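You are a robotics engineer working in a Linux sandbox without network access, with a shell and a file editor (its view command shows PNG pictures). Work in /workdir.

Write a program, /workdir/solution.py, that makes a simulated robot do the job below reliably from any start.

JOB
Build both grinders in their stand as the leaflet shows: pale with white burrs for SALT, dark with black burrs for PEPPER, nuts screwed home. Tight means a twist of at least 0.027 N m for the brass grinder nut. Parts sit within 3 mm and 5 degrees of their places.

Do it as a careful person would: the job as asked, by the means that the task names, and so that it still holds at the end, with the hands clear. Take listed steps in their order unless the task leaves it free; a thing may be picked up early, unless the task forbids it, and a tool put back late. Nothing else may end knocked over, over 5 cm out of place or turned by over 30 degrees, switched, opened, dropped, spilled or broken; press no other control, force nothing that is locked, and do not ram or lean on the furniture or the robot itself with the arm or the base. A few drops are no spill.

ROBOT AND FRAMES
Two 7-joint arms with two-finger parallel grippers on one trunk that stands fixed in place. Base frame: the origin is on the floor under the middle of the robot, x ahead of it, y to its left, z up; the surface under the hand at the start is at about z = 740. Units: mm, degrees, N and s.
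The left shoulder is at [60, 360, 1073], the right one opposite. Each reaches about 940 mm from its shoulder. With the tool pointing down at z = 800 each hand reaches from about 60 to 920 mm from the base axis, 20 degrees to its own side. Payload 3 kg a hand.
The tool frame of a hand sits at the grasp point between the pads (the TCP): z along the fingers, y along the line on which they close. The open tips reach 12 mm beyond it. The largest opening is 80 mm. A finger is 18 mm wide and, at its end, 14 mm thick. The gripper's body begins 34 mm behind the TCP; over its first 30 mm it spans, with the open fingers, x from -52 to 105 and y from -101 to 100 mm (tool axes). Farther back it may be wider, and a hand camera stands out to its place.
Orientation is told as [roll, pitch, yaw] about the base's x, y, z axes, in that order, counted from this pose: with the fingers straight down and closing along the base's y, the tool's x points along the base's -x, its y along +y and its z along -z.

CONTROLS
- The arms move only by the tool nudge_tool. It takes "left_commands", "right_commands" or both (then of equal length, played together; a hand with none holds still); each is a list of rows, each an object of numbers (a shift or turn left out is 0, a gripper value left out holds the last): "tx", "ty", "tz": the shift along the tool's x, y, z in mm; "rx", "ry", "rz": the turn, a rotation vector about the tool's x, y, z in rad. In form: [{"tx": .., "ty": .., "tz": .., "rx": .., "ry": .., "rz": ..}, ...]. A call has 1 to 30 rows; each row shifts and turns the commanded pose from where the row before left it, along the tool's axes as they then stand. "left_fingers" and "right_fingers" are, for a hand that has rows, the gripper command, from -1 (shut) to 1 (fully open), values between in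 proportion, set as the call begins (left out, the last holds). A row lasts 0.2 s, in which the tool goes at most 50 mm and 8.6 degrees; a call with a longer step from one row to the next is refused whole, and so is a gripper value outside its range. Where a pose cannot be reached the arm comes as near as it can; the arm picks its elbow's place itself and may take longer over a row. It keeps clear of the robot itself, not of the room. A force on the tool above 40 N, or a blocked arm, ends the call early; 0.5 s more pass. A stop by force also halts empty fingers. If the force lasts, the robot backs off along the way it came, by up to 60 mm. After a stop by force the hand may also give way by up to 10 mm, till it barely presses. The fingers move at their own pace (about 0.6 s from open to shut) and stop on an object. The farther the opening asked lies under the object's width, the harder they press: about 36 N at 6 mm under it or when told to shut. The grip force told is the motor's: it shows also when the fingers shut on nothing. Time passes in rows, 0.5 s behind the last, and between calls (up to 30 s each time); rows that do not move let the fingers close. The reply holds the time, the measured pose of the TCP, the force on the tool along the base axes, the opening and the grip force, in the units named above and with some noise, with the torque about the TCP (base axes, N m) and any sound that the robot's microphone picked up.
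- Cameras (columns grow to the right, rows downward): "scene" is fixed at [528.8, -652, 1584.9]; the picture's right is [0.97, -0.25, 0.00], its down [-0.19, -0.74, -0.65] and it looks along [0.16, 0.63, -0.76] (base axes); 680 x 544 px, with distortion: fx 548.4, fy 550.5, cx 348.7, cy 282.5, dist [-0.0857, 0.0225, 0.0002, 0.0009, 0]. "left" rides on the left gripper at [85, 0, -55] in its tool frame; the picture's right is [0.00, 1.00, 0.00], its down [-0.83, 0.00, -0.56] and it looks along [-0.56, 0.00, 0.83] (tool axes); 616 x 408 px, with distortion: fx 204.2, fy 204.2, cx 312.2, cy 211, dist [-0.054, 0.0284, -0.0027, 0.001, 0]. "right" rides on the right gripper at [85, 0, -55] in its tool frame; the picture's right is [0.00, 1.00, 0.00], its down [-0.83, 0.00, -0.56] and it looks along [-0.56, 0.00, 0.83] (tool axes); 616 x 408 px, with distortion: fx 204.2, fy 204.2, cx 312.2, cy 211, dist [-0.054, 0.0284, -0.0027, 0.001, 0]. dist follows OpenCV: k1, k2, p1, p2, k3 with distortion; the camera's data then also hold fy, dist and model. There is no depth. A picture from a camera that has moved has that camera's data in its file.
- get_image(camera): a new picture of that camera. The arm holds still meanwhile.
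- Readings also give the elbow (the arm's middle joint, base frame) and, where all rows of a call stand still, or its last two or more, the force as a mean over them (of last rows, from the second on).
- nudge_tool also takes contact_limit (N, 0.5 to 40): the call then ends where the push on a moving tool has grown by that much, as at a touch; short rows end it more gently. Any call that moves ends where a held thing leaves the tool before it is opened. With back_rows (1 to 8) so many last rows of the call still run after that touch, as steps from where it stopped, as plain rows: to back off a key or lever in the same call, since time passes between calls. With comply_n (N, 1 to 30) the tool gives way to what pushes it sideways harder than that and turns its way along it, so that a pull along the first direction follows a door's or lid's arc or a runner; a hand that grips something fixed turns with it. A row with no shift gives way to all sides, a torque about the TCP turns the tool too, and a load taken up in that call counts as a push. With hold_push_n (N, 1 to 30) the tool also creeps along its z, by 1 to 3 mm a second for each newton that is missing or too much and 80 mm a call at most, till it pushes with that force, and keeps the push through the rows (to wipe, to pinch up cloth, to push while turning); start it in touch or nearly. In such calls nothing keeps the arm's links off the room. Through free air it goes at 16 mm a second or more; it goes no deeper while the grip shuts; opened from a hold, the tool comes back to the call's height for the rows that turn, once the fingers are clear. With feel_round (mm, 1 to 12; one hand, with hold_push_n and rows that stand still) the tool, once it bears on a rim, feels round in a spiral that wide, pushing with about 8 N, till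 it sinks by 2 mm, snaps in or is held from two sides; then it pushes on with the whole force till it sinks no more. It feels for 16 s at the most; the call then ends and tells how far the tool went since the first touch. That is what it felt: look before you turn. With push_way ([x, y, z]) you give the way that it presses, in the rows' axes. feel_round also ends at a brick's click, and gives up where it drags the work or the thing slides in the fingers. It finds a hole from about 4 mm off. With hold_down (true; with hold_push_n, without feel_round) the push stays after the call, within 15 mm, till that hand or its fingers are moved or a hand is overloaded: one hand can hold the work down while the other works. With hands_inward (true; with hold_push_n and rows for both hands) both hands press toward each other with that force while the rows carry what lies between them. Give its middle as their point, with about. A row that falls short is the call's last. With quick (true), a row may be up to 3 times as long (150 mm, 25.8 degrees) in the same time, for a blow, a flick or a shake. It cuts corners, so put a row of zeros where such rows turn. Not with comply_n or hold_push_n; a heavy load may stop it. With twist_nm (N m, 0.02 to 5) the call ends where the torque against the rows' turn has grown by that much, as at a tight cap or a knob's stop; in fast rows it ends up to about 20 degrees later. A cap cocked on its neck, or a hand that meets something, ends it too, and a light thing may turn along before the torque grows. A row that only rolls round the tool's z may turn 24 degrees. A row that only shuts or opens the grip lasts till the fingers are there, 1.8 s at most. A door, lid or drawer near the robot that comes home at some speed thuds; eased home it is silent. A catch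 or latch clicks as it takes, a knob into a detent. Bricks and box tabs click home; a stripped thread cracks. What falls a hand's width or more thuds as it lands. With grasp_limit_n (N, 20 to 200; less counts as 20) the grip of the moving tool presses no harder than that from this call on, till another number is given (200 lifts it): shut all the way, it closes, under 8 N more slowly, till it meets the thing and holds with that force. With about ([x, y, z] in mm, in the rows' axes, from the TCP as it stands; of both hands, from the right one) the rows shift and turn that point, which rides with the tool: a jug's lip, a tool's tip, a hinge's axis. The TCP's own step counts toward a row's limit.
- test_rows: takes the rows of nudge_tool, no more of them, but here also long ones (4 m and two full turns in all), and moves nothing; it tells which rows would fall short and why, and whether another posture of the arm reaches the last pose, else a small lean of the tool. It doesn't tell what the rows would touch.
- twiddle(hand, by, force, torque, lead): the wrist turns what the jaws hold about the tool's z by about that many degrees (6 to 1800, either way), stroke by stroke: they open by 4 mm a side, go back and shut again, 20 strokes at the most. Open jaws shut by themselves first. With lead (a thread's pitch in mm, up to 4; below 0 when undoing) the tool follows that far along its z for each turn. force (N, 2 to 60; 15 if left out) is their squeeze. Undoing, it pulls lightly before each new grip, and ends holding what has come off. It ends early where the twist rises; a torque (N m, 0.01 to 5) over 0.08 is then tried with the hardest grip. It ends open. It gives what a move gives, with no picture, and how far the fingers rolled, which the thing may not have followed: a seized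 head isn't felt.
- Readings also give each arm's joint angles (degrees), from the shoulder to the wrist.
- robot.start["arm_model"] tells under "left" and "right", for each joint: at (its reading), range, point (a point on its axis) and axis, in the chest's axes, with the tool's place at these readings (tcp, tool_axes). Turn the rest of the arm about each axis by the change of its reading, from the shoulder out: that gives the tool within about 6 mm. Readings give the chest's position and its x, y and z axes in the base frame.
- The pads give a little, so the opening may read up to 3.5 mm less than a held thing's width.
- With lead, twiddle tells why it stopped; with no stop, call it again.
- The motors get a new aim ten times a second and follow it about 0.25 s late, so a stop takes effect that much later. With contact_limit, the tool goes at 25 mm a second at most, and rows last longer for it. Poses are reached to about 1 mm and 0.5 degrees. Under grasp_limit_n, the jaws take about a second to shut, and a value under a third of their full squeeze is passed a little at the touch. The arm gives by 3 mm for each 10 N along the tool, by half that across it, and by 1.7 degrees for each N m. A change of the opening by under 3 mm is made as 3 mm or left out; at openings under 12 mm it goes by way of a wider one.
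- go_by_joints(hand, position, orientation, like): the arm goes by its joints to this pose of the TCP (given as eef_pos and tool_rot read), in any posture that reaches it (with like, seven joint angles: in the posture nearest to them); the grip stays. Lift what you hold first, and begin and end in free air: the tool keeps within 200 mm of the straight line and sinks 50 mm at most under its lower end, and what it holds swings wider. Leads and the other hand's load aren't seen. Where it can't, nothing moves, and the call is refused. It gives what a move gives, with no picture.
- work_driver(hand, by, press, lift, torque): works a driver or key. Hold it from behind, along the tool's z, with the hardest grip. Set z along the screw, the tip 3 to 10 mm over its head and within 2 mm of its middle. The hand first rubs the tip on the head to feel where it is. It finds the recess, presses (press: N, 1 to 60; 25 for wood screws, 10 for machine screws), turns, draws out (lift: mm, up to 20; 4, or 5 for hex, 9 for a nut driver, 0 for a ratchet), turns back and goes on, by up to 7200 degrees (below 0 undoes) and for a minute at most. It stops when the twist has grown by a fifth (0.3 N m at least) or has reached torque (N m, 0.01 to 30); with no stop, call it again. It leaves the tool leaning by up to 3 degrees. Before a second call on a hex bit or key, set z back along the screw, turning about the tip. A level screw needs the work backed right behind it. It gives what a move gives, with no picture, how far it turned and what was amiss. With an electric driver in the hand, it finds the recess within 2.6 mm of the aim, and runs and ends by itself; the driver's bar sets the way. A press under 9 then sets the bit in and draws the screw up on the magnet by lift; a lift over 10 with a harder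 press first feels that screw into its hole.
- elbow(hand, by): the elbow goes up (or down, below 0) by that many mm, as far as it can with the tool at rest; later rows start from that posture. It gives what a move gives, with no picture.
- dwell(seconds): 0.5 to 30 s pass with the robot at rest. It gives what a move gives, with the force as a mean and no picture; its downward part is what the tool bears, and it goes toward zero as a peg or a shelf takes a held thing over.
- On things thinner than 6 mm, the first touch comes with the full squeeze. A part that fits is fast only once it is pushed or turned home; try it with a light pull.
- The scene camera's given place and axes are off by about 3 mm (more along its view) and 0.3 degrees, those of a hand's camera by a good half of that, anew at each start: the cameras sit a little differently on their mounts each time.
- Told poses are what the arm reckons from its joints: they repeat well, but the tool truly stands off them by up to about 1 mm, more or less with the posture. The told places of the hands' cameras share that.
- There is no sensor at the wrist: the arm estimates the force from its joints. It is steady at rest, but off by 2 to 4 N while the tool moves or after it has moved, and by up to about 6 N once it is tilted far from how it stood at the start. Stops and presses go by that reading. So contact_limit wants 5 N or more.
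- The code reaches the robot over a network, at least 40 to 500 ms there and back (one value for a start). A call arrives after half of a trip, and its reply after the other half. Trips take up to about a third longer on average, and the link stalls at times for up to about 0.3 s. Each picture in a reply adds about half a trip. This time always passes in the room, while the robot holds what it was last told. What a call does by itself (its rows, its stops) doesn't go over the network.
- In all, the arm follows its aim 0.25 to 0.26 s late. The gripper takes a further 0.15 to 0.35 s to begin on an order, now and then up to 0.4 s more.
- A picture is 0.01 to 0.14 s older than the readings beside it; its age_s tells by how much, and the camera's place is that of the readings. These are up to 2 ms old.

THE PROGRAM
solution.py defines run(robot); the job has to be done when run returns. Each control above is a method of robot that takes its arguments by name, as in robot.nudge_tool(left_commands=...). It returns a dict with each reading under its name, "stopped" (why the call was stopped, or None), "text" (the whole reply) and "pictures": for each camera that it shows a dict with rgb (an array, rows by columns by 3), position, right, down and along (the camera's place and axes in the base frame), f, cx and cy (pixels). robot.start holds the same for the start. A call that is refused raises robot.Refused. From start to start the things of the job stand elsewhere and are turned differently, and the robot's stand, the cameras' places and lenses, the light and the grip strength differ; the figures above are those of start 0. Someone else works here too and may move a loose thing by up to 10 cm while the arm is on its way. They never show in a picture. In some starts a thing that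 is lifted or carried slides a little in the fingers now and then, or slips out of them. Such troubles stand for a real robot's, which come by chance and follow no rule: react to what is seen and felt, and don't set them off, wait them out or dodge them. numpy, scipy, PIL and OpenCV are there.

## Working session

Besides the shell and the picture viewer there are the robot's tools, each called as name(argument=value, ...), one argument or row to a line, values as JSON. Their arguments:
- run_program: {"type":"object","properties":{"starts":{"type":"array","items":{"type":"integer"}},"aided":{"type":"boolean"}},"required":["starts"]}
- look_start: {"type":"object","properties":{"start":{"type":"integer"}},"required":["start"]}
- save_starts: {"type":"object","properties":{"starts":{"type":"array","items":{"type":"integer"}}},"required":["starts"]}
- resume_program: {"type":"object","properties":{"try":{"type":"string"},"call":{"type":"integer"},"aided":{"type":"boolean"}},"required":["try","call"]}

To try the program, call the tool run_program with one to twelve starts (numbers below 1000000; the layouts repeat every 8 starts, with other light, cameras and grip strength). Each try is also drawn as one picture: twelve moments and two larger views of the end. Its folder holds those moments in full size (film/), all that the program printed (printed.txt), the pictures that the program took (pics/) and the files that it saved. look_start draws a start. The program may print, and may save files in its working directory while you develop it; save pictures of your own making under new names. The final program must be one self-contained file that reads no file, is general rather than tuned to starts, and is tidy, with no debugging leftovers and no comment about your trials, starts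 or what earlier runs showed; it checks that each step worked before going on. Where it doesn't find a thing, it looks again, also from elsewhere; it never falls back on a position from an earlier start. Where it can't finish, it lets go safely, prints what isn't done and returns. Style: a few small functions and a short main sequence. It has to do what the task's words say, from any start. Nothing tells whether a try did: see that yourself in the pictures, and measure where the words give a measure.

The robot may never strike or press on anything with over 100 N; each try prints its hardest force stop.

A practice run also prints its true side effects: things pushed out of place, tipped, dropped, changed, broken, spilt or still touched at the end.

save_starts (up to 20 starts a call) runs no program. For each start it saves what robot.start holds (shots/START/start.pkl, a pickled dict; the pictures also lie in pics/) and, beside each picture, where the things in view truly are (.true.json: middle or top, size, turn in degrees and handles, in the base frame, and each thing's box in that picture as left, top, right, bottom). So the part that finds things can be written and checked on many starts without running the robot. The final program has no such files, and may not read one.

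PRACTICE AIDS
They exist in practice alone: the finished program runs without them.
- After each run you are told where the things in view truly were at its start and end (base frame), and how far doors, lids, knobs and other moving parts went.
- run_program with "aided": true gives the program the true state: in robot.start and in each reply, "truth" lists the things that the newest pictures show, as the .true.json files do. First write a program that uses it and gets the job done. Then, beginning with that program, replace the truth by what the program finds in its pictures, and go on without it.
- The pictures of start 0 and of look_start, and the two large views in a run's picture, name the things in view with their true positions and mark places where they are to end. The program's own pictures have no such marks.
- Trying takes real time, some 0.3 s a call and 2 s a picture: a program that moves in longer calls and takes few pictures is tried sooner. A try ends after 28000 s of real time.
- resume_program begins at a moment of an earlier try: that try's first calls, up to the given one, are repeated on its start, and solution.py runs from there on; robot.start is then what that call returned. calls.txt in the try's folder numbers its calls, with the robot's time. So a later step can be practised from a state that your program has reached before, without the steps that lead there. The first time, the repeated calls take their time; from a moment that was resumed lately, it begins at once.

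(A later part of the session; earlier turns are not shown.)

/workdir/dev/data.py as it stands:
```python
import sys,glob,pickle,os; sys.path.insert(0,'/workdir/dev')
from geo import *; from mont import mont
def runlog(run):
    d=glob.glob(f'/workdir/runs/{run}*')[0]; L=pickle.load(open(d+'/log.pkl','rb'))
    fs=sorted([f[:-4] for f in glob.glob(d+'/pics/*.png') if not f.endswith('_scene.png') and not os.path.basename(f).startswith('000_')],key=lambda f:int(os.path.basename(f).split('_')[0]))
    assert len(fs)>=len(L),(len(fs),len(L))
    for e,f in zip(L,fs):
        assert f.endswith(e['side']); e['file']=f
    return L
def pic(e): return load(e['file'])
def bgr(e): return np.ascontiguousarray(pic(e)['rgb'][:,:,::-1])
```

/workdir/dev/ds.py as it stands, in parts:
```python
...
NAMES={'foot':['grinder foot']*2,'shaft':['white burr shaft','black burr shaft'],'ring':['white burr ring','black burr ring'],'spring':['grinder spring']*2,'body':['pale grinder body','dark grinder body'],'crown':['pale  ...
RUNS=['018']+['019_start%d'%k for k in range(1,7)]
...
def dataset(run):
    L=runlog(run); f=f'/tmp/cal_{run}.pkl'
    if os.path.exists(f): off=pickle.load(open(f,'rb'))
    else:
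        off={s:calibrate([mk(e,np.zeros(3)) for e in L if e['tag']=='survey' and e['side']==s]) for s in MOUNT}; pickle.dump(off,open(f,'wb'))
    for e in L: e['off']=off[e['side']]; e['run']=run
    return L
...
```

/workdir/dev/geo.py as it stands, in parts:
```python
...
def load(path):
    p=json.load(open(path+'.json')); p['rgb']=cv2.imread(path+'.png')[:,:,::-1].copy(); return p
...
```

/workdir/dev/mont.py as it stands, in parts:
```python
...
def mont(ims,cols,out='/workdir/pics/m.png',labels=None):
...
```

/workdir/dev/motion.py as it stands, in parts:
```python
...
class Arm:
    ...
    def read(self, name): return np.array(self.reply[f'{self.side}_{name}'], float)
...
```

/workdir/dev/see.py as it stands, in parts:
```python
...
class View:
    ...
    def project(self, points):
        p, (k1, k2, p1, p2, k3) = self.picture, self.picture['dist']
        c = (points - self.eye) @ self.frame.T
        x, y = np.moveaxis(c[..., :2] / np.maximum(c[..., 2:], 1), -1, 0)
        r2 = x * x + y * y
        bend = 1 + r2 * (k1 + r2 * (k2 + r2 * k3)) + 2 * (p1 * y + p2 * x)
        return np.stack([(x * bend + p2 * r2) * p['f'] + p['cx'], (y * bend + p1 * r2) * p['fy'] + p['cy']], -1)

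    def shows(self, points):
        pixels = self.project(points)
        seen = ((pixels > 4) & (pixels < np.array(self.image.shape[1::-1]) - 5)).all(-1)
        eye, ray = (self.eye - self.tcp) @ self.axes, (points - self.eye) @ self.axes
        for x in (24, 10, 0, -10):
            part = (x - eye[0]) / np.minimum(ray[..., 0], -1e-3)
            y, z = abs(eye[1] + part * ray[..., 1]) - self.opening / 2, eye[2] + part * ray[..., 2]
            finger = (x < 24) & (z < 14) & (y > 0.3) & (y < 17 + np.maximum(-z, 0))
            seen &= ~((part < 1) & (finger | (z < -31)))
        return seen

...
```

run_program(
  starts=[16,17,18,19,20,21,22,23,24,25,26,27],
  aided=true,
)

```text
start 16: the program ran to its end; ended at 50 s after 29 calls; force stops 0; side effects: none; picture: runs/021_start16/film.png
truly, at the start (base frame, mm): grinder stand middle [774.0, -31.0, 751.0], turned -74.0 degrees; grinder foot middle [640.0, 118.0, 751.0], turned -84.0 degrees; white burr shaft middle [861.0, -310.0, 818.0], turned -86.0 degrees; white burr ring middle [654.0, 252.0, 749.0], turned -58.0 degrees; grinder spring middle [829.0, 127.0, 751.0], turned -107.0 degrees; pale grinder body middle [895.0, 302.0, 785.0], turned -94.0 degrees; pale grinder crown middle [784.0, 278.0, 759.0], turned -73.0 degrees; grinder foot middle [646.0, -42.0, 751.0], turned -58.0 degrees; black burr shaft middle [856.0, -240.0, 818.0], turned -86.0 degrees; black burr ring middle [632.0, -233.0, 749.0], turned -67.0 degrees; grinder spring middle [809.0, -176.0, 751.0], turned -97.0 degrees; dark grinder body middle [813.0, 193.0, 785.0], turned -80.0 degrees; dark grinder crown middle [707.0, -288.0, 759.0], turned -72.0 degrees; brass grinder nut middle [886.0, 370.0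, 748.0], turned -130.0 degrees; brass grinder nut middle [752.0, -381.0, 748.0], turned -68.0 degrees; drying rack arm middle [761.0, 528.0, 760.0], turned -90.0 degrees
truly, at the end (base frame, mm): grinder stand middle [774.0, -31.0, 751.0], turned -74.0 degrees; grinder foot middle [640.0, 118.0, 751.0], turned -84.0 degrees; white burr shaft middle [861.0, -310.0, 818.0], turned -86.0 degrees; white burr ring middle [654.0, 252.0, 749.0], turned -58.0 degrees; grinder spring middle [829.0, 127.0, 751.0], turned -107.0 degrees; pale grinder body middle [895.0, 302.0, 785.0], turned -94.0 degrees; pale grinder crown middle [784.0, 278.0, 759.0], turned -73.0 degrees; grinder foot middle [646.0, -42.0, 751.0], turned -58.0 degrees; black burr shaft middle [856.0, -240.0, 818.0], turned -86.0 degrees; black burr ring middle [632.0, -233.0, 749.0], turned -67.0 degrees; grinder spring middle [809.0, -176.0, 751.0], turned -97.0 degrees; dark grinder body middle [813.0, 193.0, 785.0], turned -80.0 degrees; dark grinder crown middle [707.0, -288.0, 759.0], turned -72.0 degrees; brass grinder nut middle [886.0, 370.0, 748.0], turned -130.0 degrees; brass grinder nut middle [752.0, -381.0, 748.0], turned -68.0 degrees; drying rack arm middle [761.0, 528.0, 760.0], turned -90.0 degrees
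truly, parts that move: pizza box lid flap turns from 90 (shut) to 0 (open) degrees: 0 at the start, 0 to 0 on the way, 0 at the end
49.4

start 17: the program ran to its end; ended at 42 s after 29 calls; force stops 0; side effects: none; picture: runs/021_start17/film.png
truly, at the start (base frame, mm): grinder stand middle [758.0, -1.0, 751.0], turned -119.0 degrees; grinder foot middle [665.0, 177.0, 751.0], turned -83.0 degrees; white burr shaft middle [856.0, -281.0, 818.0], turned -94.0 degrees; white burr ring middle [681.0, 270.0, 749.0], turned -91.0 degrees; grinder spring middle [813.0, 178.0, 751.0], turned -104.0 degrees; pale grinder body middle [902.0, 324.0, 785.0], turned -79.0 degrees; pale grinder crown middle [746.0, 245.0, 759.0], turned -105.0 degrees; grinder foot middle [626.0, -187.0, 751.0], turned -103.0 degrees; black burr shaft middle [861.0, -211.0, 818.0], turned -94.0 degrees; black burr ring middle [693.0, -197.0, 749.0], turned -88.0 degrees; grinder spring middle [775.0, -186.0, 751.0], turned -58.0 degrees; dark grinder body middle [880.0, 205.0, 785.0], turned -113.0 degrees; dark grinder crown middle [725.0, -281.0, 759.0], turned -54.0 degrees; brass grinder nut middle [634.0, 282.0, 748.0], turned -66.0 degrees; brass grinder nut middle [675.0, -379.0, 748.0], turned -61.0 degrees; shaft block middle [859.0, -246.0, 749.0], turned -94.0 degrees
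truly, at the end (base frame, mm): grinder stand middle [758.0, -1.0, 751.0], turned -119.0 degrees; grinder foot middle [665.0, 177.0, 751.0], turned -83.0 degrees; white burr shaft middle [856.0, -281.0, 818.0], turned -94.0 degrees; white burr ring middle [681.0, 270.0, 749.0], turned -91.0 degrees; grinder spring middle [813.0, 178.0, 751.0], turned -104.0 degrees; pale grinder body middle [902.0, 324.0, 785.0], turned -79.0 degrees; pale grinder crown middle [746.0, 245.0, 759.0], turned -105.0 degrees; grinder foot middle [626.0, -187.0, 751.0], turned -103.0 degrees; black burr shaft middle [861.0, -211.0, 818.0], turned -94.0 degrees; black burr ring middle [693.0, -197.0, 749.0], turned -88.0 degrees; grinder spring middle [775.0, -186.0, 751.0], turned -58.0 degrees; dark grinder body middle [880.0, 205.0, 785.0], turned -113.0 degrees; dark grinder crown middle [725.0, -281.0, 759.0], turned -54.0 degrees; brass grinder nut middle [634.0, 282.0, 748.0], turned -66.0 degrees; brass grinder nut middle [675.0, -379.0, 748.0], turned -61.0 degrees; drying rack arm middle [761.0, 528.0, 760.0], turned -90.0 degrees
truly, parts that move: pizza box lid flap turns from 90 (shut) to 0 (open) degrees: 0 at the start, 0 to 0 on the way, 0 at the end
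42.2

start 18: the program ran to its end; ended at 43 s after 29 calls; force stops 0; side effects: none; picture: runs/021_start18/film.png
truly, at the start (base frame, mm): grinder stand middle [770.0, -1.0, 751.0], turned -118.0 degrees; grinder foot middle [627.0, 104.0, 751.0], turned -116.0 degrees; white burr shaft middle [852.0, -321.0, 818.0], turned -96.0 degrees; white burr ring middle [672.0, 284.0, 749.0], turned -64.0 degrees; grinder spring middle [806.0, 140.0, 751.0], turned -116.0 degrees; pale grinder body middle [916.0, 318.0, 785.0], turned -74.0 degrees; pale grinder crown middle [747.0, 248.0, 759.0], turned -95.0 degrees; grinder foot middle [641.0, -180.0, 751.0], turned -54.0 degrees; black burr shaft middle [860.0, -251.0, 818.0], turned -96.0 degrees; black burr ring middle [715.0, -317.0, 749.0], turned -88.0 degrees; grinder spring middle [774.0, -176.0, 751.0], turned -123.0 degrees; dark grinder body middle [882.0, 238.0, 785.0], turned -97.0 degrees; dark grinder crown middle [751.0, -239.0, 759.0], turned -77.0 degrees; brass grinder nut middle [684.0, 372.0, 748.0], turned -53.0 degrees; brass grinder nut middle [627.0, -342.0, 748.0], turned -121.0 degrees; drying rack arm middle [761.0, 528.0, 760.0], turned -90.0 degrees
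truly, at the end (base frame, mm): grinder stand middle [770.0, -1.0, 751.0], turned -118.0 degrees; grinder foot middle [627.0, 104.0, 751.0], turned -116.0 degrees; white burr shaft middle [852.0, -321.0, 818.0], turned -96.0 degrees; white burr ring middle [672.0, 284.0, 749.0], turned -64.0 degrees; grinder spring middle [806.0, 140.0, 751.0], turned -116.0 degrees; pale grinder body middle [916.0, 318.0, 785.0], turned -74.0 degrees; pale grinder crown middle [747.0, 248.0, 759.0], turned -95.0 degrees; grinder foot middle [641.0, -180.0, 751.0], turned -54.0 degrees; black burr shaft middle [860.0, -251.0, 818.0], turned -96.0 degrees; black burr ring middle [715.0, -317.0, 749.0], turned -88.0 degrees; grinder spring middle [774.0, -176.0, 751.0], turned -123.0 degrees; dark grinder body middle [882.0, 238.0, 785.0], turned -97.0 degrees; dark grinder crown middle [751.0, -239.0, 759.0], turned -77.0 degrees; brass grinder nut middle [684.0, 372.0, 748.0], turned -53.0 degrees; brass grinder nut middle [627.0, -342.0, 748.0], turned -121.0 degrees; drying rack arm middle [761.0, 528.0, 760.0], turned -90.0 degrees
truly, parts that move: pizza box lid flap turns from 90 (shut) to 0 (open) degrees: 0 at the start, 0 to 0 on the way, 0 at the end
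43.3

start 19: the program ran to its end; ended at 43 s after 29 calls; force stops 0; side effects: none; picture: runs/021_start19/film.png
truly, at the start (base frame, mm): grinder stand middle [751.0, -5.0, 751.0], turned -72.0 degrees; grinder foot middle [624.0, 141.0, 751.0], turned -111.0 degrees; white burr shaft middle [899.0, -243.0, 818.0], turned -93.0 degrees; white burr ring middle [716.0, 292.0, 749.0], turned -110.0 degrees; grinder spring middle [682.0, 160.0, 751.0], turned -93.0 degrees; pale grinder body middle [941.0, 270.0, 785.0], turned -58.0 degrees; pale grinder crown middle [844.0, 216.0, 759.0], turned -83.0 degrees; grinder foot middle [628.0, -90.0, 751.0], turned -111.0 degrees; black burr shaft middle [903.0, -173.0, 818.0], turned -93.0 degrees; black burr ring middle [696.0, -254.0, 749.0], turned -89.0 degrees; grinder spring middle [719.0, -210.0, 751.0], turned -71.0 degrees; dark grinder body middle [892.0, 137.0, 785.0], turned -107.0 degrees; dark grinder crown middle [801.0, -259.0, 759.0], turned -85.0 degrees; brass grinder nut middle [686.0, 368.0, 748.0], turned -111.0 degrees; brass grinder nut middle [737.0, -390.0, 748.0], turned -79.0 degrees; drying rack arm middle [761.0, 528.0, 760.0], turned -90.0 degrees
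truly, at the end (base frame, mm): grinder stand middle [751.0, -5.0, 751.0], turned -72.0 degrees; grinder foot middle [624.0, 141.0, 751.0], turned -111.0 degrees; white burr shaft middle [899.0, -243.0, 818.0], turned -93.0 degrees; white burr ring middle [716.0, 292.0, 749.0], turned -110.0 degrees; grinder spring middle [682.0, 160.0, 751.0], turned -93.0 degrees; pale grinder body middle [941.0, 270.0, 785.0], turned -58.0 degrees; pale grinder crown middle [844.0, 216.0, 759.0], turned -83.0 degrees; grinder foot middle [628.0, -90.0, 751.0], turned -111.0 degrees; black burr shaft middle [903.0, -173.0, 818.0], turned -93.0 degrees; black burr ring middle [696.0, -254.0, 749.0], turned -89.0 degrees; grinder spring middle [719.0, -210.0, 751.0], turned -71.0 degrees; dark grinder body middle [892.0, 137.0, 785.0], turned -107.0 degrees; dark grinder crown middle [801.0, -259.0, 759.0], turned -85.0 degrees; brass grinder nut middle [686.0, 368.0, 748.0], turned -111.0 degrees; brass grinder nut middle [737.0, -390.0, 748.0], turned -79.0 degrees; drying rack arm middle [761.0, 528.0, 760.0], turned -90.0 degrees
truly, parts that move: pizza box lid flap turns from 90 (shut) to 0 (open) degrees: 0 at the start, 0 to 0 on the way, 0 at the end
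43.0

start 20: the program ran to its end; ended at 36 s after 29 calls; force stops 0; side effects: none; picture: runs/021_start20/film.png
truly, at the start (base frame, mm): grinder stand middle [796.0, -44.0, 751.0], turned -113.0 degrees; grinder foot middle [697.0, 143.0, 751.0], turned -89.0 degrees; white burr shaft middle [864.0, -289.0, 818.0], turned -91.0 degrees; white burr ring middle [633.0, 185.0, 749.0], turned -94.0 degrees; grinder spring middle [670.0, 88.0, 751.0], turned -66.0 degrees; pale grinder body middle [945.0, 263.0, 785.0], turned -91.0 degrees; pale grinder crown middle [748.0, 289.0, 759.0], turned -101.0 degrees; grinder foot middle [654.0, -128.0, 751.0], turned -99.0 degrees; black burr shaft middle [865.0, -219.0, 818.0], turned -91.0 degrees; black burr ring middle [643.0, -224.0, 749.0], turned -97.0 degrees; grinder spring middle [684.0, -192.0, 751.0], turned -88.0 degrees; dark grinder body middle [855.0, 249.0, 785.0], turned -78.0 degrees; dark grinder crown middle [742.0, -258.0, 759.0], turned -68.0 degrees; brass grinder nut middle [792.0, 399.0, 748.0], turned -122.0 degrees; brass grinder nut middle [640.0, -280.0, 748.0], turned -94.0 degrees
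truly, at the end (base frame, mm): grinder stand middle [796.0, -44.0, 751.0], turned -113.0 degrees; grinder foot middle [697.0, 143.0, 751.0], turned -89.0 degrees; white burr shaft middle [864.0, -289.0, 818.0], turned -91.0 degrees; white burr ring middle [633.0, 185.0, 749.0], turned -94.0 degrees; grinder spring middle [670.0, 88.0, 751.0], turned -66.0 degrees; pale grinder body middle [945.0, 263.0, 785.0], turned -91.0 degrees; pale grinder crown middle [748.0, 289.0, 759.0], turned -101.0 degrees; grinder foot middle [654.0, -128.0, 751.0], turned -99.0 degrees; black burr shaft middle [865.0, -219.0, 818.0], turned -91.0 degrees; black burr ring middle [643.0, -224.0, 749.0], turned -97.0 degrees; grinder spring middle [684.0, -192.0, 751.0], turned -88.0 degrees; dark grinder body middle [855.0, 249.0, 785.0], turned -78.0 degrees; dark grinder crown middle [742.0, -258.0, 759.0], turned -68.0 degrees; brass grinder nut middle [792.0, 399.0, 748.0], turned -122.0 degrees; brass grinder nut middle [640.0, -280.0, 748.0], turned -94.0 degrees; drying rack arm middle [761.0, 528.0, 760.0], turned -90.0 degrees
truly, parts that move: pizza box lid flap turns from 90 (shut) to 0 (open) degrees: 0 at the start, 0 to 0 on the way, 0 at the end
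36.0

start 21: the program ran to its end; ended at 41 s after 29 calls; force stops 0; side effects: none; picture: runs/021_start21/film.png
truly, at the start (base frame, mm): grinder stand middle [751.0, -7.0, 751.0], turned -69.0 degrees; grinder foot middle [638.0, 165.0, 751.0], turned -82.0 degrees; white burr shaft middle [882.0, -197.0, 818.0], turned -94.0 degrees; white burr ring middle [620.0, 236.0, 749.0], turned -115.0 degrees; grinder spring middle [793.0, 160.0, 751.0], turned -57.0 degrees; pale grinder body middle [861.0, 341.0, 785.0], turned -113.0 degrees; pale grinder crown middle [763.0, 289.0, 759.0], turned -73.0 degrees; grinder foot middle [624.0, -183.0, 751.0], turned -105.0 degrees; black burr shaft middle [887.0, -127.0, 818.0], turned -94.0 degrees; black burr ring middle [800.0, -182.0, 749.0], turned -104.0 degrees; grinder spring middle [718.0, -186.0, 751.0], turned -82.0 degrees; dark grinder body middle [859.0, 238.0, 785.0], turned -100.0 degrees; dark grinder crown middle [762.0, -290.0, 759.0], turned -97.0 degrees; brass grinder nut middle [725.0, 222.0, 748.0], turned -81.0 degrees; brass grinder nut middle [799.0, -387.0, 748.0], turned -89.0 degrees; drying rack arm middle [761.0, 528.0, 760.0], turned -90.0 degrees
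truly, at the end (base frame, mm): grinder stand middle [751.0, -7.0, 751.0], turned -69.0 degrees; grinder foot middle [638.0, 165.0, 751.0], turned -82.0 degrees; white burr shaft middle [882.0, -197.0, 818.0], turned -94.0 degrees; white burr ring middle [620.0, 236.0, 749.0], turned -115.0 degrees; grinder spring middle [793.0, 160.0, 751.0], turned -57.0 degrees; pale grinder body middle [861.0, 341.0, 785.0], turned -113.0 degrees; pale grinder crown middle [763.0, 289.0, 759.0], turned -73.0 degrees; grinder foot middle [624.0, -183.0, 751.0], turned -105.0 degrees; black burr shaft middle [887.0, -127.0, 818.0], turned -94.0 degrees; black burr ring middle [800.0, -182.0, 749.0], turned -104.0 degrees; grinder spring middle [718.0, -186.0, 751.0], turned -82.0 degrees; dark grinder body middle [859.0, 238.0, 785.0], turned -100.0 degrees; dark grinder crown middle [762.0, -290.0, 759.0], turned -97.0 degrees; brass grinder nut middle [725.0, 222.0, 748.0], turned -81.0 degrees; brass grinder nut middle [799.0, -387.0, 748.0], turned -89.0 degrees; drying rack arm middle [761.0, 528.0, 760.0], turned -90.0 degrees
truly, parts that move: pizza box lid flap turns from 90 (shut) to 0 (open) degrees: 0 at the start, 0 to 0 on the way, 0 at the end
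40.8

start 22: the program ran to its end; ended at 52 s after 29 calls; force stops 0; side effects: none; picture: runs/021_start22/film.png
truly, at the start (base frame, mm): grinder stand middle [800.0, -47.0, 751.0], turned -96.0 degrees; grinder foot middle [682.0, 97.0, 751.0], turned -61.0 degrees; white burr shaft middle [898.0, -236.0, 818.0], turned -91.0 degrees; white burr ring middle [621.0, 222.0, 749.0], turned -87.0 degrees; grinder spring middle [776.0, 208.0, 751.0], turned -70.0 degrees; pale grinder body middle [887.0, 310.0, 785.0], turned -85.0 degrees; pale grinder crown middle [694.0, 192.0, 759.0], turned -97.0 degrees; grinder foot middle [651.0, -44.0, 751.0], turned -122.0 degrees; black burr shaft middle [899.0, -166.0, 818.0], turned -91.0 degrees; black burr ring middle [600.0, -201.0, 749.0], turned -93.0 degrees; grinder spring middle [730.0, -221.0, 751.0], turned -98.0 degrees; dark grinder body middle [837.0, 167.0, 785.0], turned -104.0 degrees; dark grinder crown middle [684.0, -278.0, 759.0], turned -105.0 degrees; brass grinder nut middle [643.0, 359.0, 748.0], turned -91.0 degrees; brass grinder nut middle [787.0, -398.0, 748.0], turned -126.0 degrees; drying rack arm middle [761.0, 528.0, 760.0], turned -90.0 degrees
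truly, at the end (base frame, mm): grinder stand middle [800.0, -47.0, 751.0], turned -96.0 degrees; grinder foot middle [682.0, 97.0, 751.0], turned -61.0 degrees; white burr shaft middle [898.0, -236.0, 818.0], turned -91.0 degrees; white burr ring middle [621.0, 222.0, 749.0], turned -87.0 degrees; grinder spring middle [776.0, 208.0, 751.0], turned -70.0 degrees; pale grinder body middle [887.0, 310.0, 785.0], turned -85.0 degrees; pale grinder crown middle [694.0, 192.0, 759.0], turned -97.0 degrees; grinder foot middle [651.0, -44.0, 751.0], turned -122.0 degrees; black burr shaft middle [899.0, -166.0, 818.0], turned -91.0 degrees; black burr ring middle [600.0, -201.0, 749.0], turned -93.0 degrees; grinder spring middle [730.0, -221.0, 751.0], turned -98.0 degrees; dark grinder body middle [837.0, 167.0, 785.0], turned -104.0 degrees; dark grinder crown middle [684.0, -278.0, 759.0], turned -105.0 degrees; brass grinder nut middle [643.0, 359.0, 748.0], turned -91.0 degrees; brass grinder nut middle [787.0, -398.0, 748.0], turned -126.0 degrees; drying rack arm middle [761.0, 528.0, 760.0], turned -90.0 degrees
truly, parts that move: pizza box lid flap turns from 90 (shut) to 0 (open) degrees: 0 at the start, 0 to 0 on the way, 0 at the end
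52.2

start 23: the program ran to its end; ended at 38 s after 29 calls; force stops 0; side effects: none; picture: runs/021_start23/film.png
truly, at the start (base frame, mm): grinder stand middle [790.0, -44.0, 751.0], turned -77.0 degrees; grinder foot middle [630.0, 120.0, 751.0], turned -88.0 degrees; white burr shaft middle [889.0, -323.0, 818.0], turned -72.0 degrees; white burr ring middle [690.0, 238.0, 749.0], turned -98.0 degrees; grinder spring middle [818.0, 222.0, 751.0], turned -63.0 degrees; pale grinder body middle [854.0, 316.0, 785.0], turned -95.0 degrees; pale grinder crown middle [772.0, 286.0, 759.0], turned -116.0 degrees; grinder foot middle [641.0, -142.0, 751.0], turned -78.0 degrees; black burr shaft middle [867.0, -257.0, 818.0], turned -72.0 degrees; black burr ring middle [684.0, -215.0, 749.0], turned -123.0 degrees; grinder spring middle [800.0, -206.0, 751.0], turned -69.0 degrees; dark grinder body middle [890.0, 216.0, 785.0], turned -102.0 degrees; dark grinder crown middle [778.0, -263.0, 759.0], turned -84.0 degrees; brass grinder nut middle [660.0, 312.0, 748.0], turned -126.0 degrees; brass grinder nut middle [625.0, -257.0, 748.0], turned -96.0 degrees; shaft block middle [878.0, -290.0, 749.0], turned -72.0 degrees
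truly, at the end (base frame, mm): grinder stand middle [790.0, -44.0, 751.0], turned -77.0 degrees; grinder foot middle [630.0, 120.0, 751.0], turned -88.0 degrees; white burr shaft middle [889.0, -323.0, 818.0], turned -72.0 degrees; white burr ring middle [690.0, 238.0, 749.0], turned -98.0 degrees; grinder spring middle [818.0, 222.0, 751.0], turned -63.0 degrees; pale grinder body middle [854.0, 316.0, 785.0], turned -95.0 degrees; pale grinder crown middle [772.0, 286.0, 759.0], turned -116.0 degrees; grinder foot middle [641.0, -142.0, 751.0], turned -78.0 degrees; black burr shaft middle [867.0, -257.0, 818.0], turned -72.0 degrees; black burr ring middle [684.0, -215.0, 749.0], turned -123.0 degrees; grinder spring middle [800.0, -206.0, 751.0], turned -69.0 degrees; dark grinder body middle [890.0, 216.0, 785.0], turned -102.0 degrees; dark grinder crown middle [778.0, -263.0, 759.0], turned -84.0 degrees; brass grinder nut middle [660.0, 312.0, 748.0], turned -126.0 degrees; brass grinder nut middle [625.0, -257.0, 748.0], turned -96.0 degrees; drying rack arm middle [761.0, 528.0, 760.0], turned -90.0 degrees
truly, parts that move: pizza box lid flap turns from 90 (shut) to 0 (open) degrees: 0 at the start, 0 to 0 on the way, 0 at the end
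37.5

start 24: the program ran to its end; ended at 46 s after 29 calls; force stops 0; side effects: none; picture: runs/021_start24/film.png
truly, at the start (base frame, mm): grinder stand middle [774.0, -31.0, 751.0], turned -74.0 degrees; grinder foot middle [640.0, 118.0, 751.0], turned -84.0 degrees; white burr shaft middle [861.0, -310.0, 818.0], turned -86.0 degrees; white burr ring middle [654.0, 252.0, 749.0], turned -58.0 degrees; grinder spring middle [829.0, 127.0, 751.0], turned -107.0 degrees; pale grinder body middle [895.0, 302.0, 785.0], turned -94.0 degrees; pale grinder crown middle [784.0, 278.0, 759.0], turned -73.0 degrees; grinder foot middle [646.0, -42.0, 751.0], turned -58.0 degrees; black burr shaft middle [856.0, -240.0, 818.0], turned -86.0 degrees; black burr ring middle [632.0, -233.0, 749.0], turned -67.0 degrees; grinder spring middle [809.0, -176.0, 751.0], turned -97.0 degrees; dark grinder body middle [813.0, 193.0, 785.0], turned -80.0 degrees; dark grinder crown middle [707.0, -288.0, 759.0], turned -72.0 degrees; brass grinder nut middle [886.0, 370.0, 748.0], turned -130.0 degrees; brass grinder nut middle [752.0, -381.0, 748.0], turned -68.0 degrees; shaft block middle [858.0, -275.0, 749.0], turned -86.0 degrees
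truly, at the end (base frame, mm): grinder stand middle [774.0, -31.0, 751.0], turned -74.0 degrees; grinder foot middle [640.0, 118.0, 751.0], turned -84.0 degrees; white burr shaft middle [861.0, -310.0, 818.0], turned -86.0 degrees; white burr ring middle [654.0, 252.0, 749.0], turned -58.0 degrees; grinder spring middle [829.0, 127.0, 751.0], turned -107.0 degrees; pale grinder body middle [895.0, 302.0, 785.0], turned -94.0 degrees; pale grinder crown middle [784.0, 278.0, 759.0], turned -73.0 degrees; grinder foot middle [646.0, -42.0, 751.0], turned -58.0 degrees; black burr shaft middle [856.0, -240.0, 818.0], turned -86.0 degrees; black burr ring middle [632.0, -233.0, 749.0], turned -67.0 degrees; grinder spring middle [809.0, -176.0, 751.0], turned -97.0 degrees; dark grinder body middle [813.0, 193.0, 785.0], turned -80.0 degrees; dark grinder crown middle [707.0, -288.0, 759.0], turned -72.0 degrees; brass grinder nut middle [886.0, 370.0, 748.0], turned -130.0 degrees; brass grinder nut middle [752.0, -381.0, 748.0], turned -68.0 degrees; drying rack arm middle [761.0, 528.0, 760.0], turned -90.0 degrees
truly, parts that move: pizza box lid flap turns from 90 (shut) to 0 (open) degrees: 0 at the start, 0 to 0 on the way, 0 at the end
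45.9

start 25: the program ran to its end; ended at 49 s after 29 calls; force stops 0; side effects: none; picture: runs/021_start25/film.png
truly, at the start (base frame, mm): grinder stand middle [758.0, -1.0, 751.0], turned -119.0 degrees; grinder foot middle [665.0, 177.0, 751.0], turned -83.0 degrees; white burr shaft middle [857.0, -280.0, 818.0], turned -94.0 degrees; white burr ring middle [681.0, 271.0, 749.0], turned -91.0 degrees; grinder spring middle [812.0, 178.0, 751.0], turned -104.0 degrees; pale grinder body middle [902.0, 324.0, 785.0], turned -79.0 degrees; pale grinder crown middle [746.0, 245.0, 759.0], turned -105.0 degrees; grinder foot middle [626.0, -187.0, 751.0], turned -103.0 degrees; black burr shaft middle [862.0, -210.0, 818.0], turned -94.0 degrees; black burr ring middle [693.0, -197.0, 749.0], turned -88.0 degrees; grinder spring middle [775.0, -185.0, 751.0], turned -58.0 degrees; dark grinder body middle [880.0, 205.0, 785.0], turned -113.0 degrees; dark grinder crown middle [726.0, -281.0, 759.0], turned -54.0 degrees; brass grinder nut middle [634.0, 282.0, 748.0], turned -66.0 degrees; brass grinder nut middle [675.0, -378.0, 748.0], turned -61.0 degrees; pizza box left lid wing middle [673.0, -700.0, 741.0], turned to 0.0 degrees (shut 90.0, open 0.0)
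truly, at the end (base frame, mm): grinder stand middle [758.0, -1.0, 751.0], turned -119.0 degrees; grinder foot middle [665.0, 177.0, 751.0], turned -83.0 degrees; white burr shaft middle [857.0, -280.0, 818.0], turned -94.0 degrees; white burr ring middle [681.0, 271.0, 749.0], turned -91.0 degrees; grinder spring middle [812.0, 178.0, 751.0], turned -104.0 degrees; pale grinder body middle [902.0, 324.0, 785.0], turned -79.0 degrees; pale grinder crown middle [746.0, 245.0, 759.0], turned -105.0 degrees; grinder foot middle [626.0, -187.0, 751.0], turned -103.0 degrees; black burr shaft middle [862.0, -210.0, 818.0], turned -94.0 degrees; black burr ring middle [693.0, -197.0, 749.0], turned -88.0 degrees; grinder spring middle [775.0, -185.0, 751.0], turned -58.0 degrees; dark grinder body middle [880.0, 205.0, 785.0], turned -113.0 degrees; dark grinder crown middle [726.0, -281.0, 759.0], turned -54.0 degrees; brass grinder nut middle [634.0, 282.0, 748.0], turned -66.0 degrees; brass grinder nut middle [675.0, -378.0, 748.0], turned -61.0 degrees; drying rack arm middle [761.0, 528.0, 760.0], turned -90.0 degrees
truly, parts that move: pizza box left lid wing turns from 90 (shut) to 0 (open) degrees: 0 at the start, 0 to 0 on the way, 0 at the end; pizza box lid flap turns from 90 (shut) to 0 (open) degrees: 0 at the start, 0 to 0 on the way, 0 at the end
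48.7

start 26: the program ran to its end; ended at 37 s after 29 calls; force stops 0; side effects: none; picture: runs/021_start26/film.png
truly, at the start (base frame, mm): grinder stand middle [770.0, -1.0, 751.0], turned -118.0 degrees; grinder foot middle [627.0, 104.0, 751.0], turned -116.0 degrees; white burr shaft middle [852.0, -321.0, 818.0], turned -96.0 degrees; white burr ring middle [672.0, 284.0, 749.0], turned -64.0 degrees; grinder spring middle [806.0, 140.0, 751.0], turned -116.0 degrees; pale grinder body middle [916.0, 318.0, 785.0], turned -74.0 degrees; pale grinder crown middle [747.0, 248.0, 759.0], turned -95.0 degrees; grinder foot middle [641.0, -180.0, 751.0], turned -54.0 degrees; black burr shaft middle [860.0, -251.0, 818.0], turned -96.0 degrees; black burr ring middle [715.0, -317.0, 749.0], turned -88.0 degrees; grinder spring middle [774.0, -176.0, 751.0], turned -123.0 degrees; dark grinder body middle [882.0, 238.0, 785.0], turned -97.0 degrees; dark grinder crown middle [751.0, -239.0, 759.0], turned -77.0 degrees; brass grinder nut middle [684.0, 372.0, 748.0], turned -53.0 degrees; brass grinder nut middle [627.0, -342.0, 748.0], turned -121.0 degrees; shaft block middle [856.0, -286.0, 749.0], turned -96.0 degrees
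truly, at the end (base frame, mm): grinder stand middle [770.0, -1.0, 751.0], turned -118.0 degrees; grinder foot middle [627.0, 104.0, 751.0], turned -116.0 degrees; white burr shaft middle [852.0, -321.0, 818.0], turned -96.0 degrees; white burr ring middle [672.0, 284.0, 749.0], turned -64.0 degrees; grinder spring middle [806.0, 140.0, 751.0], turned -116.0 degrees; pale grinder body middle [916.0, 318.0, 785.0], turned -74.0 degrees; pale grinder crown middle [747.0, 248.0, 759.0], turned -95.0 degrees; grinder foot middle [641.0, -180.0, 751.0], turned -54.0 degrees; black burr shaft middle [860.0, -251.0, 818.0], turned -96.0 degrees; black burr ring middle [715.0, -317.0, 749.0], turned -88.0 degrees; grinder spring middle [774.0, -176.0, 751.0], turned -123.0 degrees; dark grinder body middle [882.0, 238.0, 785.0], turned -97.0 degrees; dark grinder crown middle [751.0, -239.0, 759.0], turned -77.0 degrees; brass grinder nut middle [684.0, 372.0, 748.0], turned -53.0 degrees; brass grinder nut middle [627.0, -342.0, 748.0], turned -121.0 degrees; drying rack arm middle [761.0, 528.0, 760.0], turned -90.0 degrees
truly, parts that move: pizza box lid flap turns from 90 (shut) to 0 (open) degrees: 0 at the start, 0 to 0 on the way, 0 at the end
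36.8

start 27: the program ran to its end; ended at 38 s after 29 calls; force stops 0; side effects: none; picture: runs/021_start27/film.png
truly, at the start (base frame, mm): grinder stand middle [751.0, -5.0, 751.0], turned -72.0 degrees; grinder foot middle [624.0, 141.0, 751.0], turned -111.0 degrees; white burr shaft middle [899.0, -243.0, 818.0], turned -93.0 degrees; white burr ring middle [716.0, 292.0, 749.0], turned -110.0 degrees; grinder spring middle [682.0, 160.0, 751.0], turned -93.0 degrees; pale grinder body middle [941.0, 270.0, 785.0], turned -58.0 degrees; pale grinder crown middle [844.0, 216.0, 759.0], turned -83.0 degrees; grinder foot middle [628.0, -90.0, 751.0], turned -111.0 degrees; black burr shaft middle [903.0, -173.0, 818.0], turned -93.0 degrees; black burr ring middle [696.0, -254.0, 749.0], turned -89.0 degrees; grinder spring middle [719.0, -210.0, 751.0], turned -71.0 degrees; dark grinder body middle [892.0, 137.0, 785.0], turned -107.0 degrees; dark grinder crown middle [801.0, -259.0, 759.0], turned -85.0 degrees; brass grinder nut middle [686.0, 368.0, 748.0], turned -111.0 degrees; brass grinder nut middle [737.0, -390.0, 748.0], turned -79.0 degrees
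truly, at the end (base frame, mm): grinder stand middle [751.0, -5.0, 751.0], turned -72.0 degrees; grinder foot middle [624.0, 141.0, 751.0], turned -111.0 degrees; white burr shaft middle [899.0, -243.0, 818.0], turned -93.0 degrees; white burr ring middle [716.0, 292.0, 749.0], turned -110.0 degrees; grinder spring middle [682.0, 160.0, 751.0], turned -93.0 degrees; pale grinder body middle [941.0, 270.0, 785.0], turned -58.0 degrees; pale grinder crown middle [844.0, 216.0, 759.0], turned -83.0 degrees; grinder foot middle [628.0, -90.0, 751.0], turned -111.0 degrees; black burr shaft middle [903.0, -173.0, 818.0], turned -93.0 degrees; black burr ring middle [696.0, -254.0, 749.0], turned -89.0 degrees; grinder spring middle [719.0, -210.0, 751.0], turned -71.0 degrees; dark grinder body middle [892.0, 137.0, 785.0], turned -107.0 degrees; dark grinder crown middle [801.0, -259.0, 759.0], turned -85.0 degrees; brass grinder nut middle [686.0, 368.0, 748.0], turned -111.0 degrees; brass grinder nut middle [737.0, -390.0, 748.0], turned -79.0 degrees; drying rack arm middle [761.0, 528.0, 760.0], turned -90.0 degrees
truly, parts that move: pizza box lid flap turns from 90 (shut) to 0 (open) degrees: 0 at the start, 0 to 0 on the way, 0 at the end
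38.2
```

```bash
cd /workdir && cat >> dev/see.py <<'E'


GRID = np.stack(np.meshgrid(np.arange(560, 1060.), np.arange(-520, 520.), 758., indexing='ij'), -1)[:, :, 0]


def plan_view(views):
    layers = []
    for view in views:
        ray = GRID - view.eye
        seen = view.shows(GRID) & (np.hypot(ray[..., 0], ray[..., 1]) < -1.05 * ray[..., 2])
        colour = np.log(view.colour(view.project(GRID)) + 0.03)
        colour -= np.median(colour[seen & (abs(GRID[..., 0] - 760) < 180)], axis=0)
        layers.append(np.where(seen[..., None], colour, np.nan))
    return np.ma.median(np.ma.masked_invalid(layers), axis=0).filled(0).astype(np.float32)
E
cat > /tmp/c.py <<'E'
import sys,time; sys.path.insert(0,'/workdir/dev')
from ds import *
ims=[]
for r in ['021_start%d'%k for k in range(16,28)]+RUNS:
    S=[e for e in dataset(r) if e['tag']=='survey']; t=time.time()
    P=plan_view([view(e) for e in S]); np.save(f'/tmp/plan_{r}.npy',P); 
    ims.append(np.clip(np.exp(P)*[95,115,140],0,255).astype(np.uint8)[::-1,::-1,::-1])
print(time.time()-t)
mont([cv2.resize(i,None,fx=.62,fy=.62,interpolation=cv2.INTER_AREA) for i in ims[:12]],3,'/tmp/a.png',list(range(16,28)))
E
time python3 /tmp/c.py
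```

```text
1.5686466693878174
real	0m56.731s
user	0m46.719s
sys	0m6.283s
```

View /tmp/a.png

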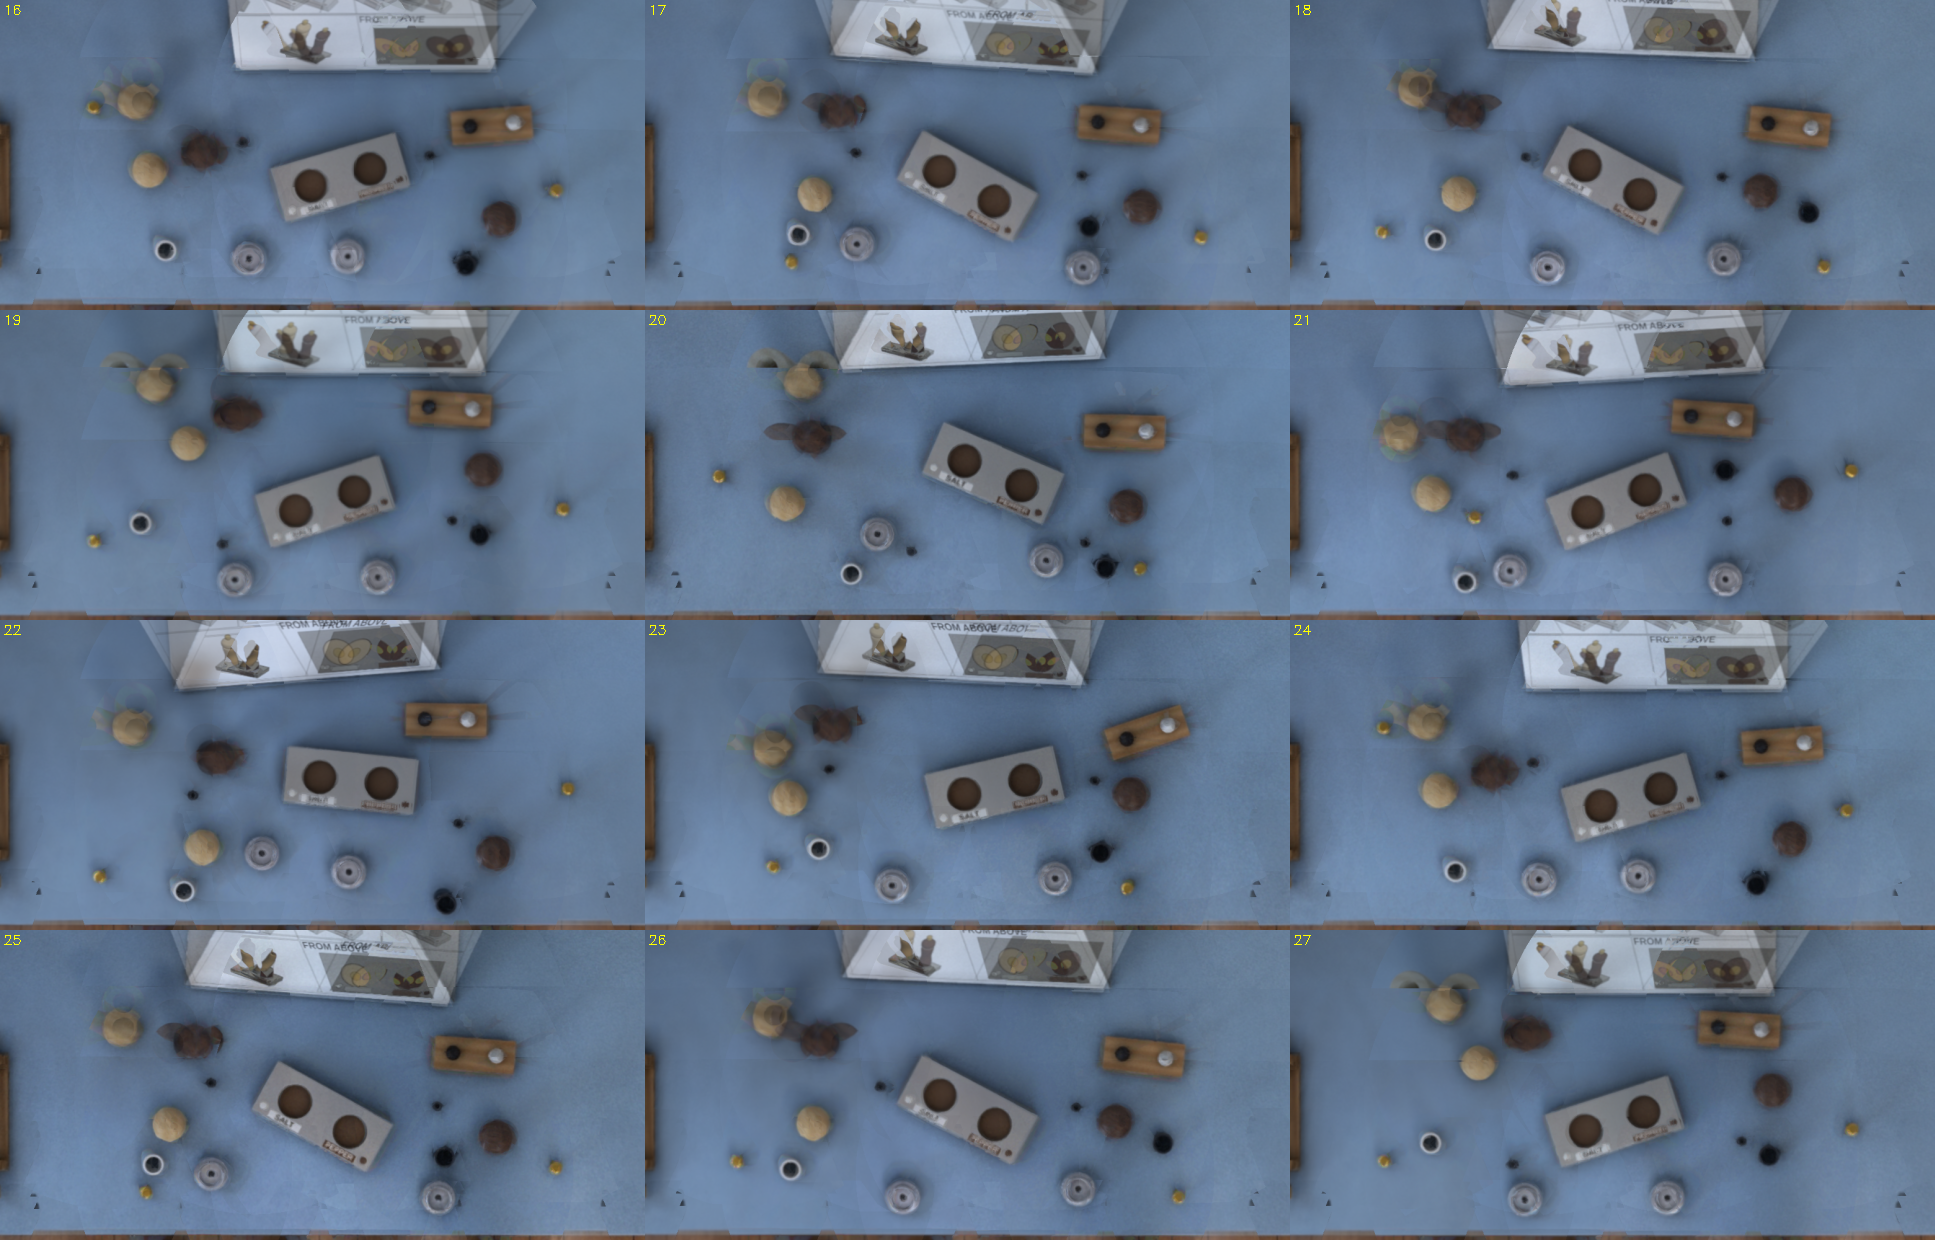

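```bash
cd /workdir && python3 - <<'E'
s=open('/workdir/dev/see.py').read()
s=s.replace("""        for x in (24, 10, 0, -10):""","""        for x in (24, 11, 4, -4, -12):""").replace("(y > 0.3) & (y < 17","(y > -self.opening / 30) & (y < 17")
open('/workdir/dev/see.py','w').write(s)
E
cat > /tmp/c.py <<'E'
import sys,time; sys.path.insert(0,'/workdir/dev')
from ds import *
from collections import defaultdict
R=defaultdict(list)
BINS={'foot':[0,4,8,16,26,31,36],'shaft':[0,10,15,22],'ring':[0,9,13,16,21,27],'spring':[0,6,11,17],'body':[0,12,22,33,39],'crown':[0,5,23,31,37],'nut':[0,8,13,19]}
for r in ['021_start%d'%k for k in range(16,28)]+RUNS[1:]:
    S=[e for e in dataset(r) if e['tag']=='survey']; P=np.load(f'/tmp/plan_{r}.npy')
    F=np.dstack([P.mean(-1),P[...,0]-P[...,2],P[...,1]-(P[...,0]+P[...,2])/2])
    T={(t['name'],tuple(t['centre'])):t for e in S for t in e['truth']}
    for (n,c),t in T.items():
        d=np.hypot(GRID[...,0]-c[0],GRID[...,1]-c[1])
        for k in NAMES:
            if n in NAMES[k]:
                R[n].append([F[(d>=a)&(d<b)].mean(0) for a,b in zip(BINS[k],BINS[k][1:])])
        if n=='grinder stand':
            a=np.radians(t['yaw']); D=GRID[...,:2]-c[:2]; u=D@[np.cos(a),np.sin(a)]; w=D@[-np.sin(a),np.cos(a)]
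            R[n].append([F[m].mean(0) for m in ((abs(u)<15)&(abs(w)<40),np.hypot(abs(u)-50,w)<24,(abs(u+50)<20)&(abs(w+35)<4),(abs(u-50)<20)&(abs(w+35)<4),np.hypot(u+92,w+31)<4,np.hypot(u-92,w+31)<4)])
for n in R:
    A=np.array(R[n]); print(n,len(A)); 
    for j in range(A.shape[1]): print('    ',A[:,j].mean(0),A[:,j].std(0))
P=np.load('/tmp/plan_019_start3.npy'); cv2.imwrite('/tmp/a.png',np.clip(np.exp(P)*[95,115,140],0,255).astype(np.uint8)[::-1,::-1,::-1])
E
time python3 /tmp/c.py
```

```text
grinder stand 18
     [ 0.09  0.34 -0.01] [0.04 0.02 0.01]
     [-0.94  0.84 -0.02] [0.05 0.03 0.  ]
     [ 0.21  0.34 -0.01] [0.04 0.02 0.  ]
     [-0.02  0.47 -0.02] [0.06 0.02 0.  ]
     [ 0.4   0.33 -0.  ] [0.04 0.01 0.  ]
     [-0.59  0.61 -0.05] [0.09 0.06 0.01]
grinder foot 36
     [-0.81  0.25 -0.04] [0.11 0.03 0.01]
     [-0.11  0.26 -0.03] [0.08 0.02 0.01]
     [ 0.03  0.27 -0.03] [0.08 0.02 0.01]
     [ 0.05  0.24 -0.03] [0.05 0.01 0.01]
     [-0.1   0.06 -0.02] [0.06 0.02 0.  ]
     [-0.15 -0.04 -0.01] [0.06 0.02 0.  ]
white burr shaft 18
     [ 0.19  0.32 -0.01] [0.06 0.02 0.  ]
     [-0.18  0.59 -0.  ] [0.05 0.03 0.01]
     [-0.37  0.91  0.04] [0.05 0.03 0.01]
white burr ring 18
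     [-1.05  0.1  -0.01] [0.06 0.02 0.01]
     [-0.47  0.25 -0.01] [0.07 0.02 0.  ]
     [ 0.29  0.28 -0.01] [0.05 0.01 0.  ]
     [ 0.08  0.13 -0.01] [0.03 0.01 0.  ]
     [-0.03  0.   -0.01] [0.04 0.01 0.  ]
grinder spring 36
     [-1.11  0.1  -0.03] [0.14 0.03 0.01]
     [-0.47  0.01 -0.01] [0.08 0.02 0.01]
     [-0.18 -0.04 -0.  ] [0.09 0.02 0.  ]
pale grinder body 18
     [-0.16  0.73  0.05] [0.09 0.03 0.01]
     [-0.14  0.73  0.05] [0.05 0.02 0.01]
     [-0.2   0.51  0.02] [0.06 0.02 0.01]
     [-0.25  0.17  0.01] [0.07 0.04 0.01]
pale grinder crown 18
     [0.04 0.78 0.05] [0.04 0.03 0.01]
     [0.03 0.76 0.05] [0.03 0.02 0.  ]
     [-0.09  0.45  0.03] [0.04 0.02 0.01]
     [-0.17  0.03  0.  ] [0.05 0.02 0.  ]
black burr shaft 18
     [-1.29  0.31 -0.05] [0.12 0.06 0.01]
     [-0.82  0.78  0.01] [0.05 0.05 0.01]
     [-0.44  0.92  0.04] [0.03 0.03 0.01]
black burr ring 18
     [-2.08 -0.16 -0.01] [0.11 0.04 0.01]
     [-1.85 -0.08 -0.03] [0.12 0.04 0.01]
     [-1.12  0.05 -0.03] [0.05 0.02 0.01]
     [-0.55 -0.02 -0.01] [0.08 0.03 0.01]
     [-0.3  -0.05  0.  ] [0.07 0.03 0.01]
dark grinder body 18
     [-0.86  0.67 -0.08] [0.04 0.07 0.01]
     [-0.88  0.63 -0.08] [0.04 0.03 0.  ]
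     [-0.73  0.36 -0.06] [0.03 0.04 0.  ]
     [-0.44  0.12 -0.03] [0.04 0.03 0.  ]
dark grinder crown 18
     [-0.82  0.67 -0.07] [0.06 0.03 0.01]
     [-0.82  0.64 -0.07] [0.03 0.02 0.  ]
     [-0.6   0.29 -0.05] [0.04 0.02 0.01]
     [-0.28 -0.02 -0.  ] [0.03 0.02 0.01]
brass grinder nut 36
     [-0.21  1.21  0.24] [0.08 0.07 0.03]
     [-0.12  0.46  0.07] [0.08 0.05 0.01]
     [-0.08  0.01  0.  ] [0.07 0.02 0.01]
real	0m4.050s
user	0m3.560s
sys	0m0.200s
```

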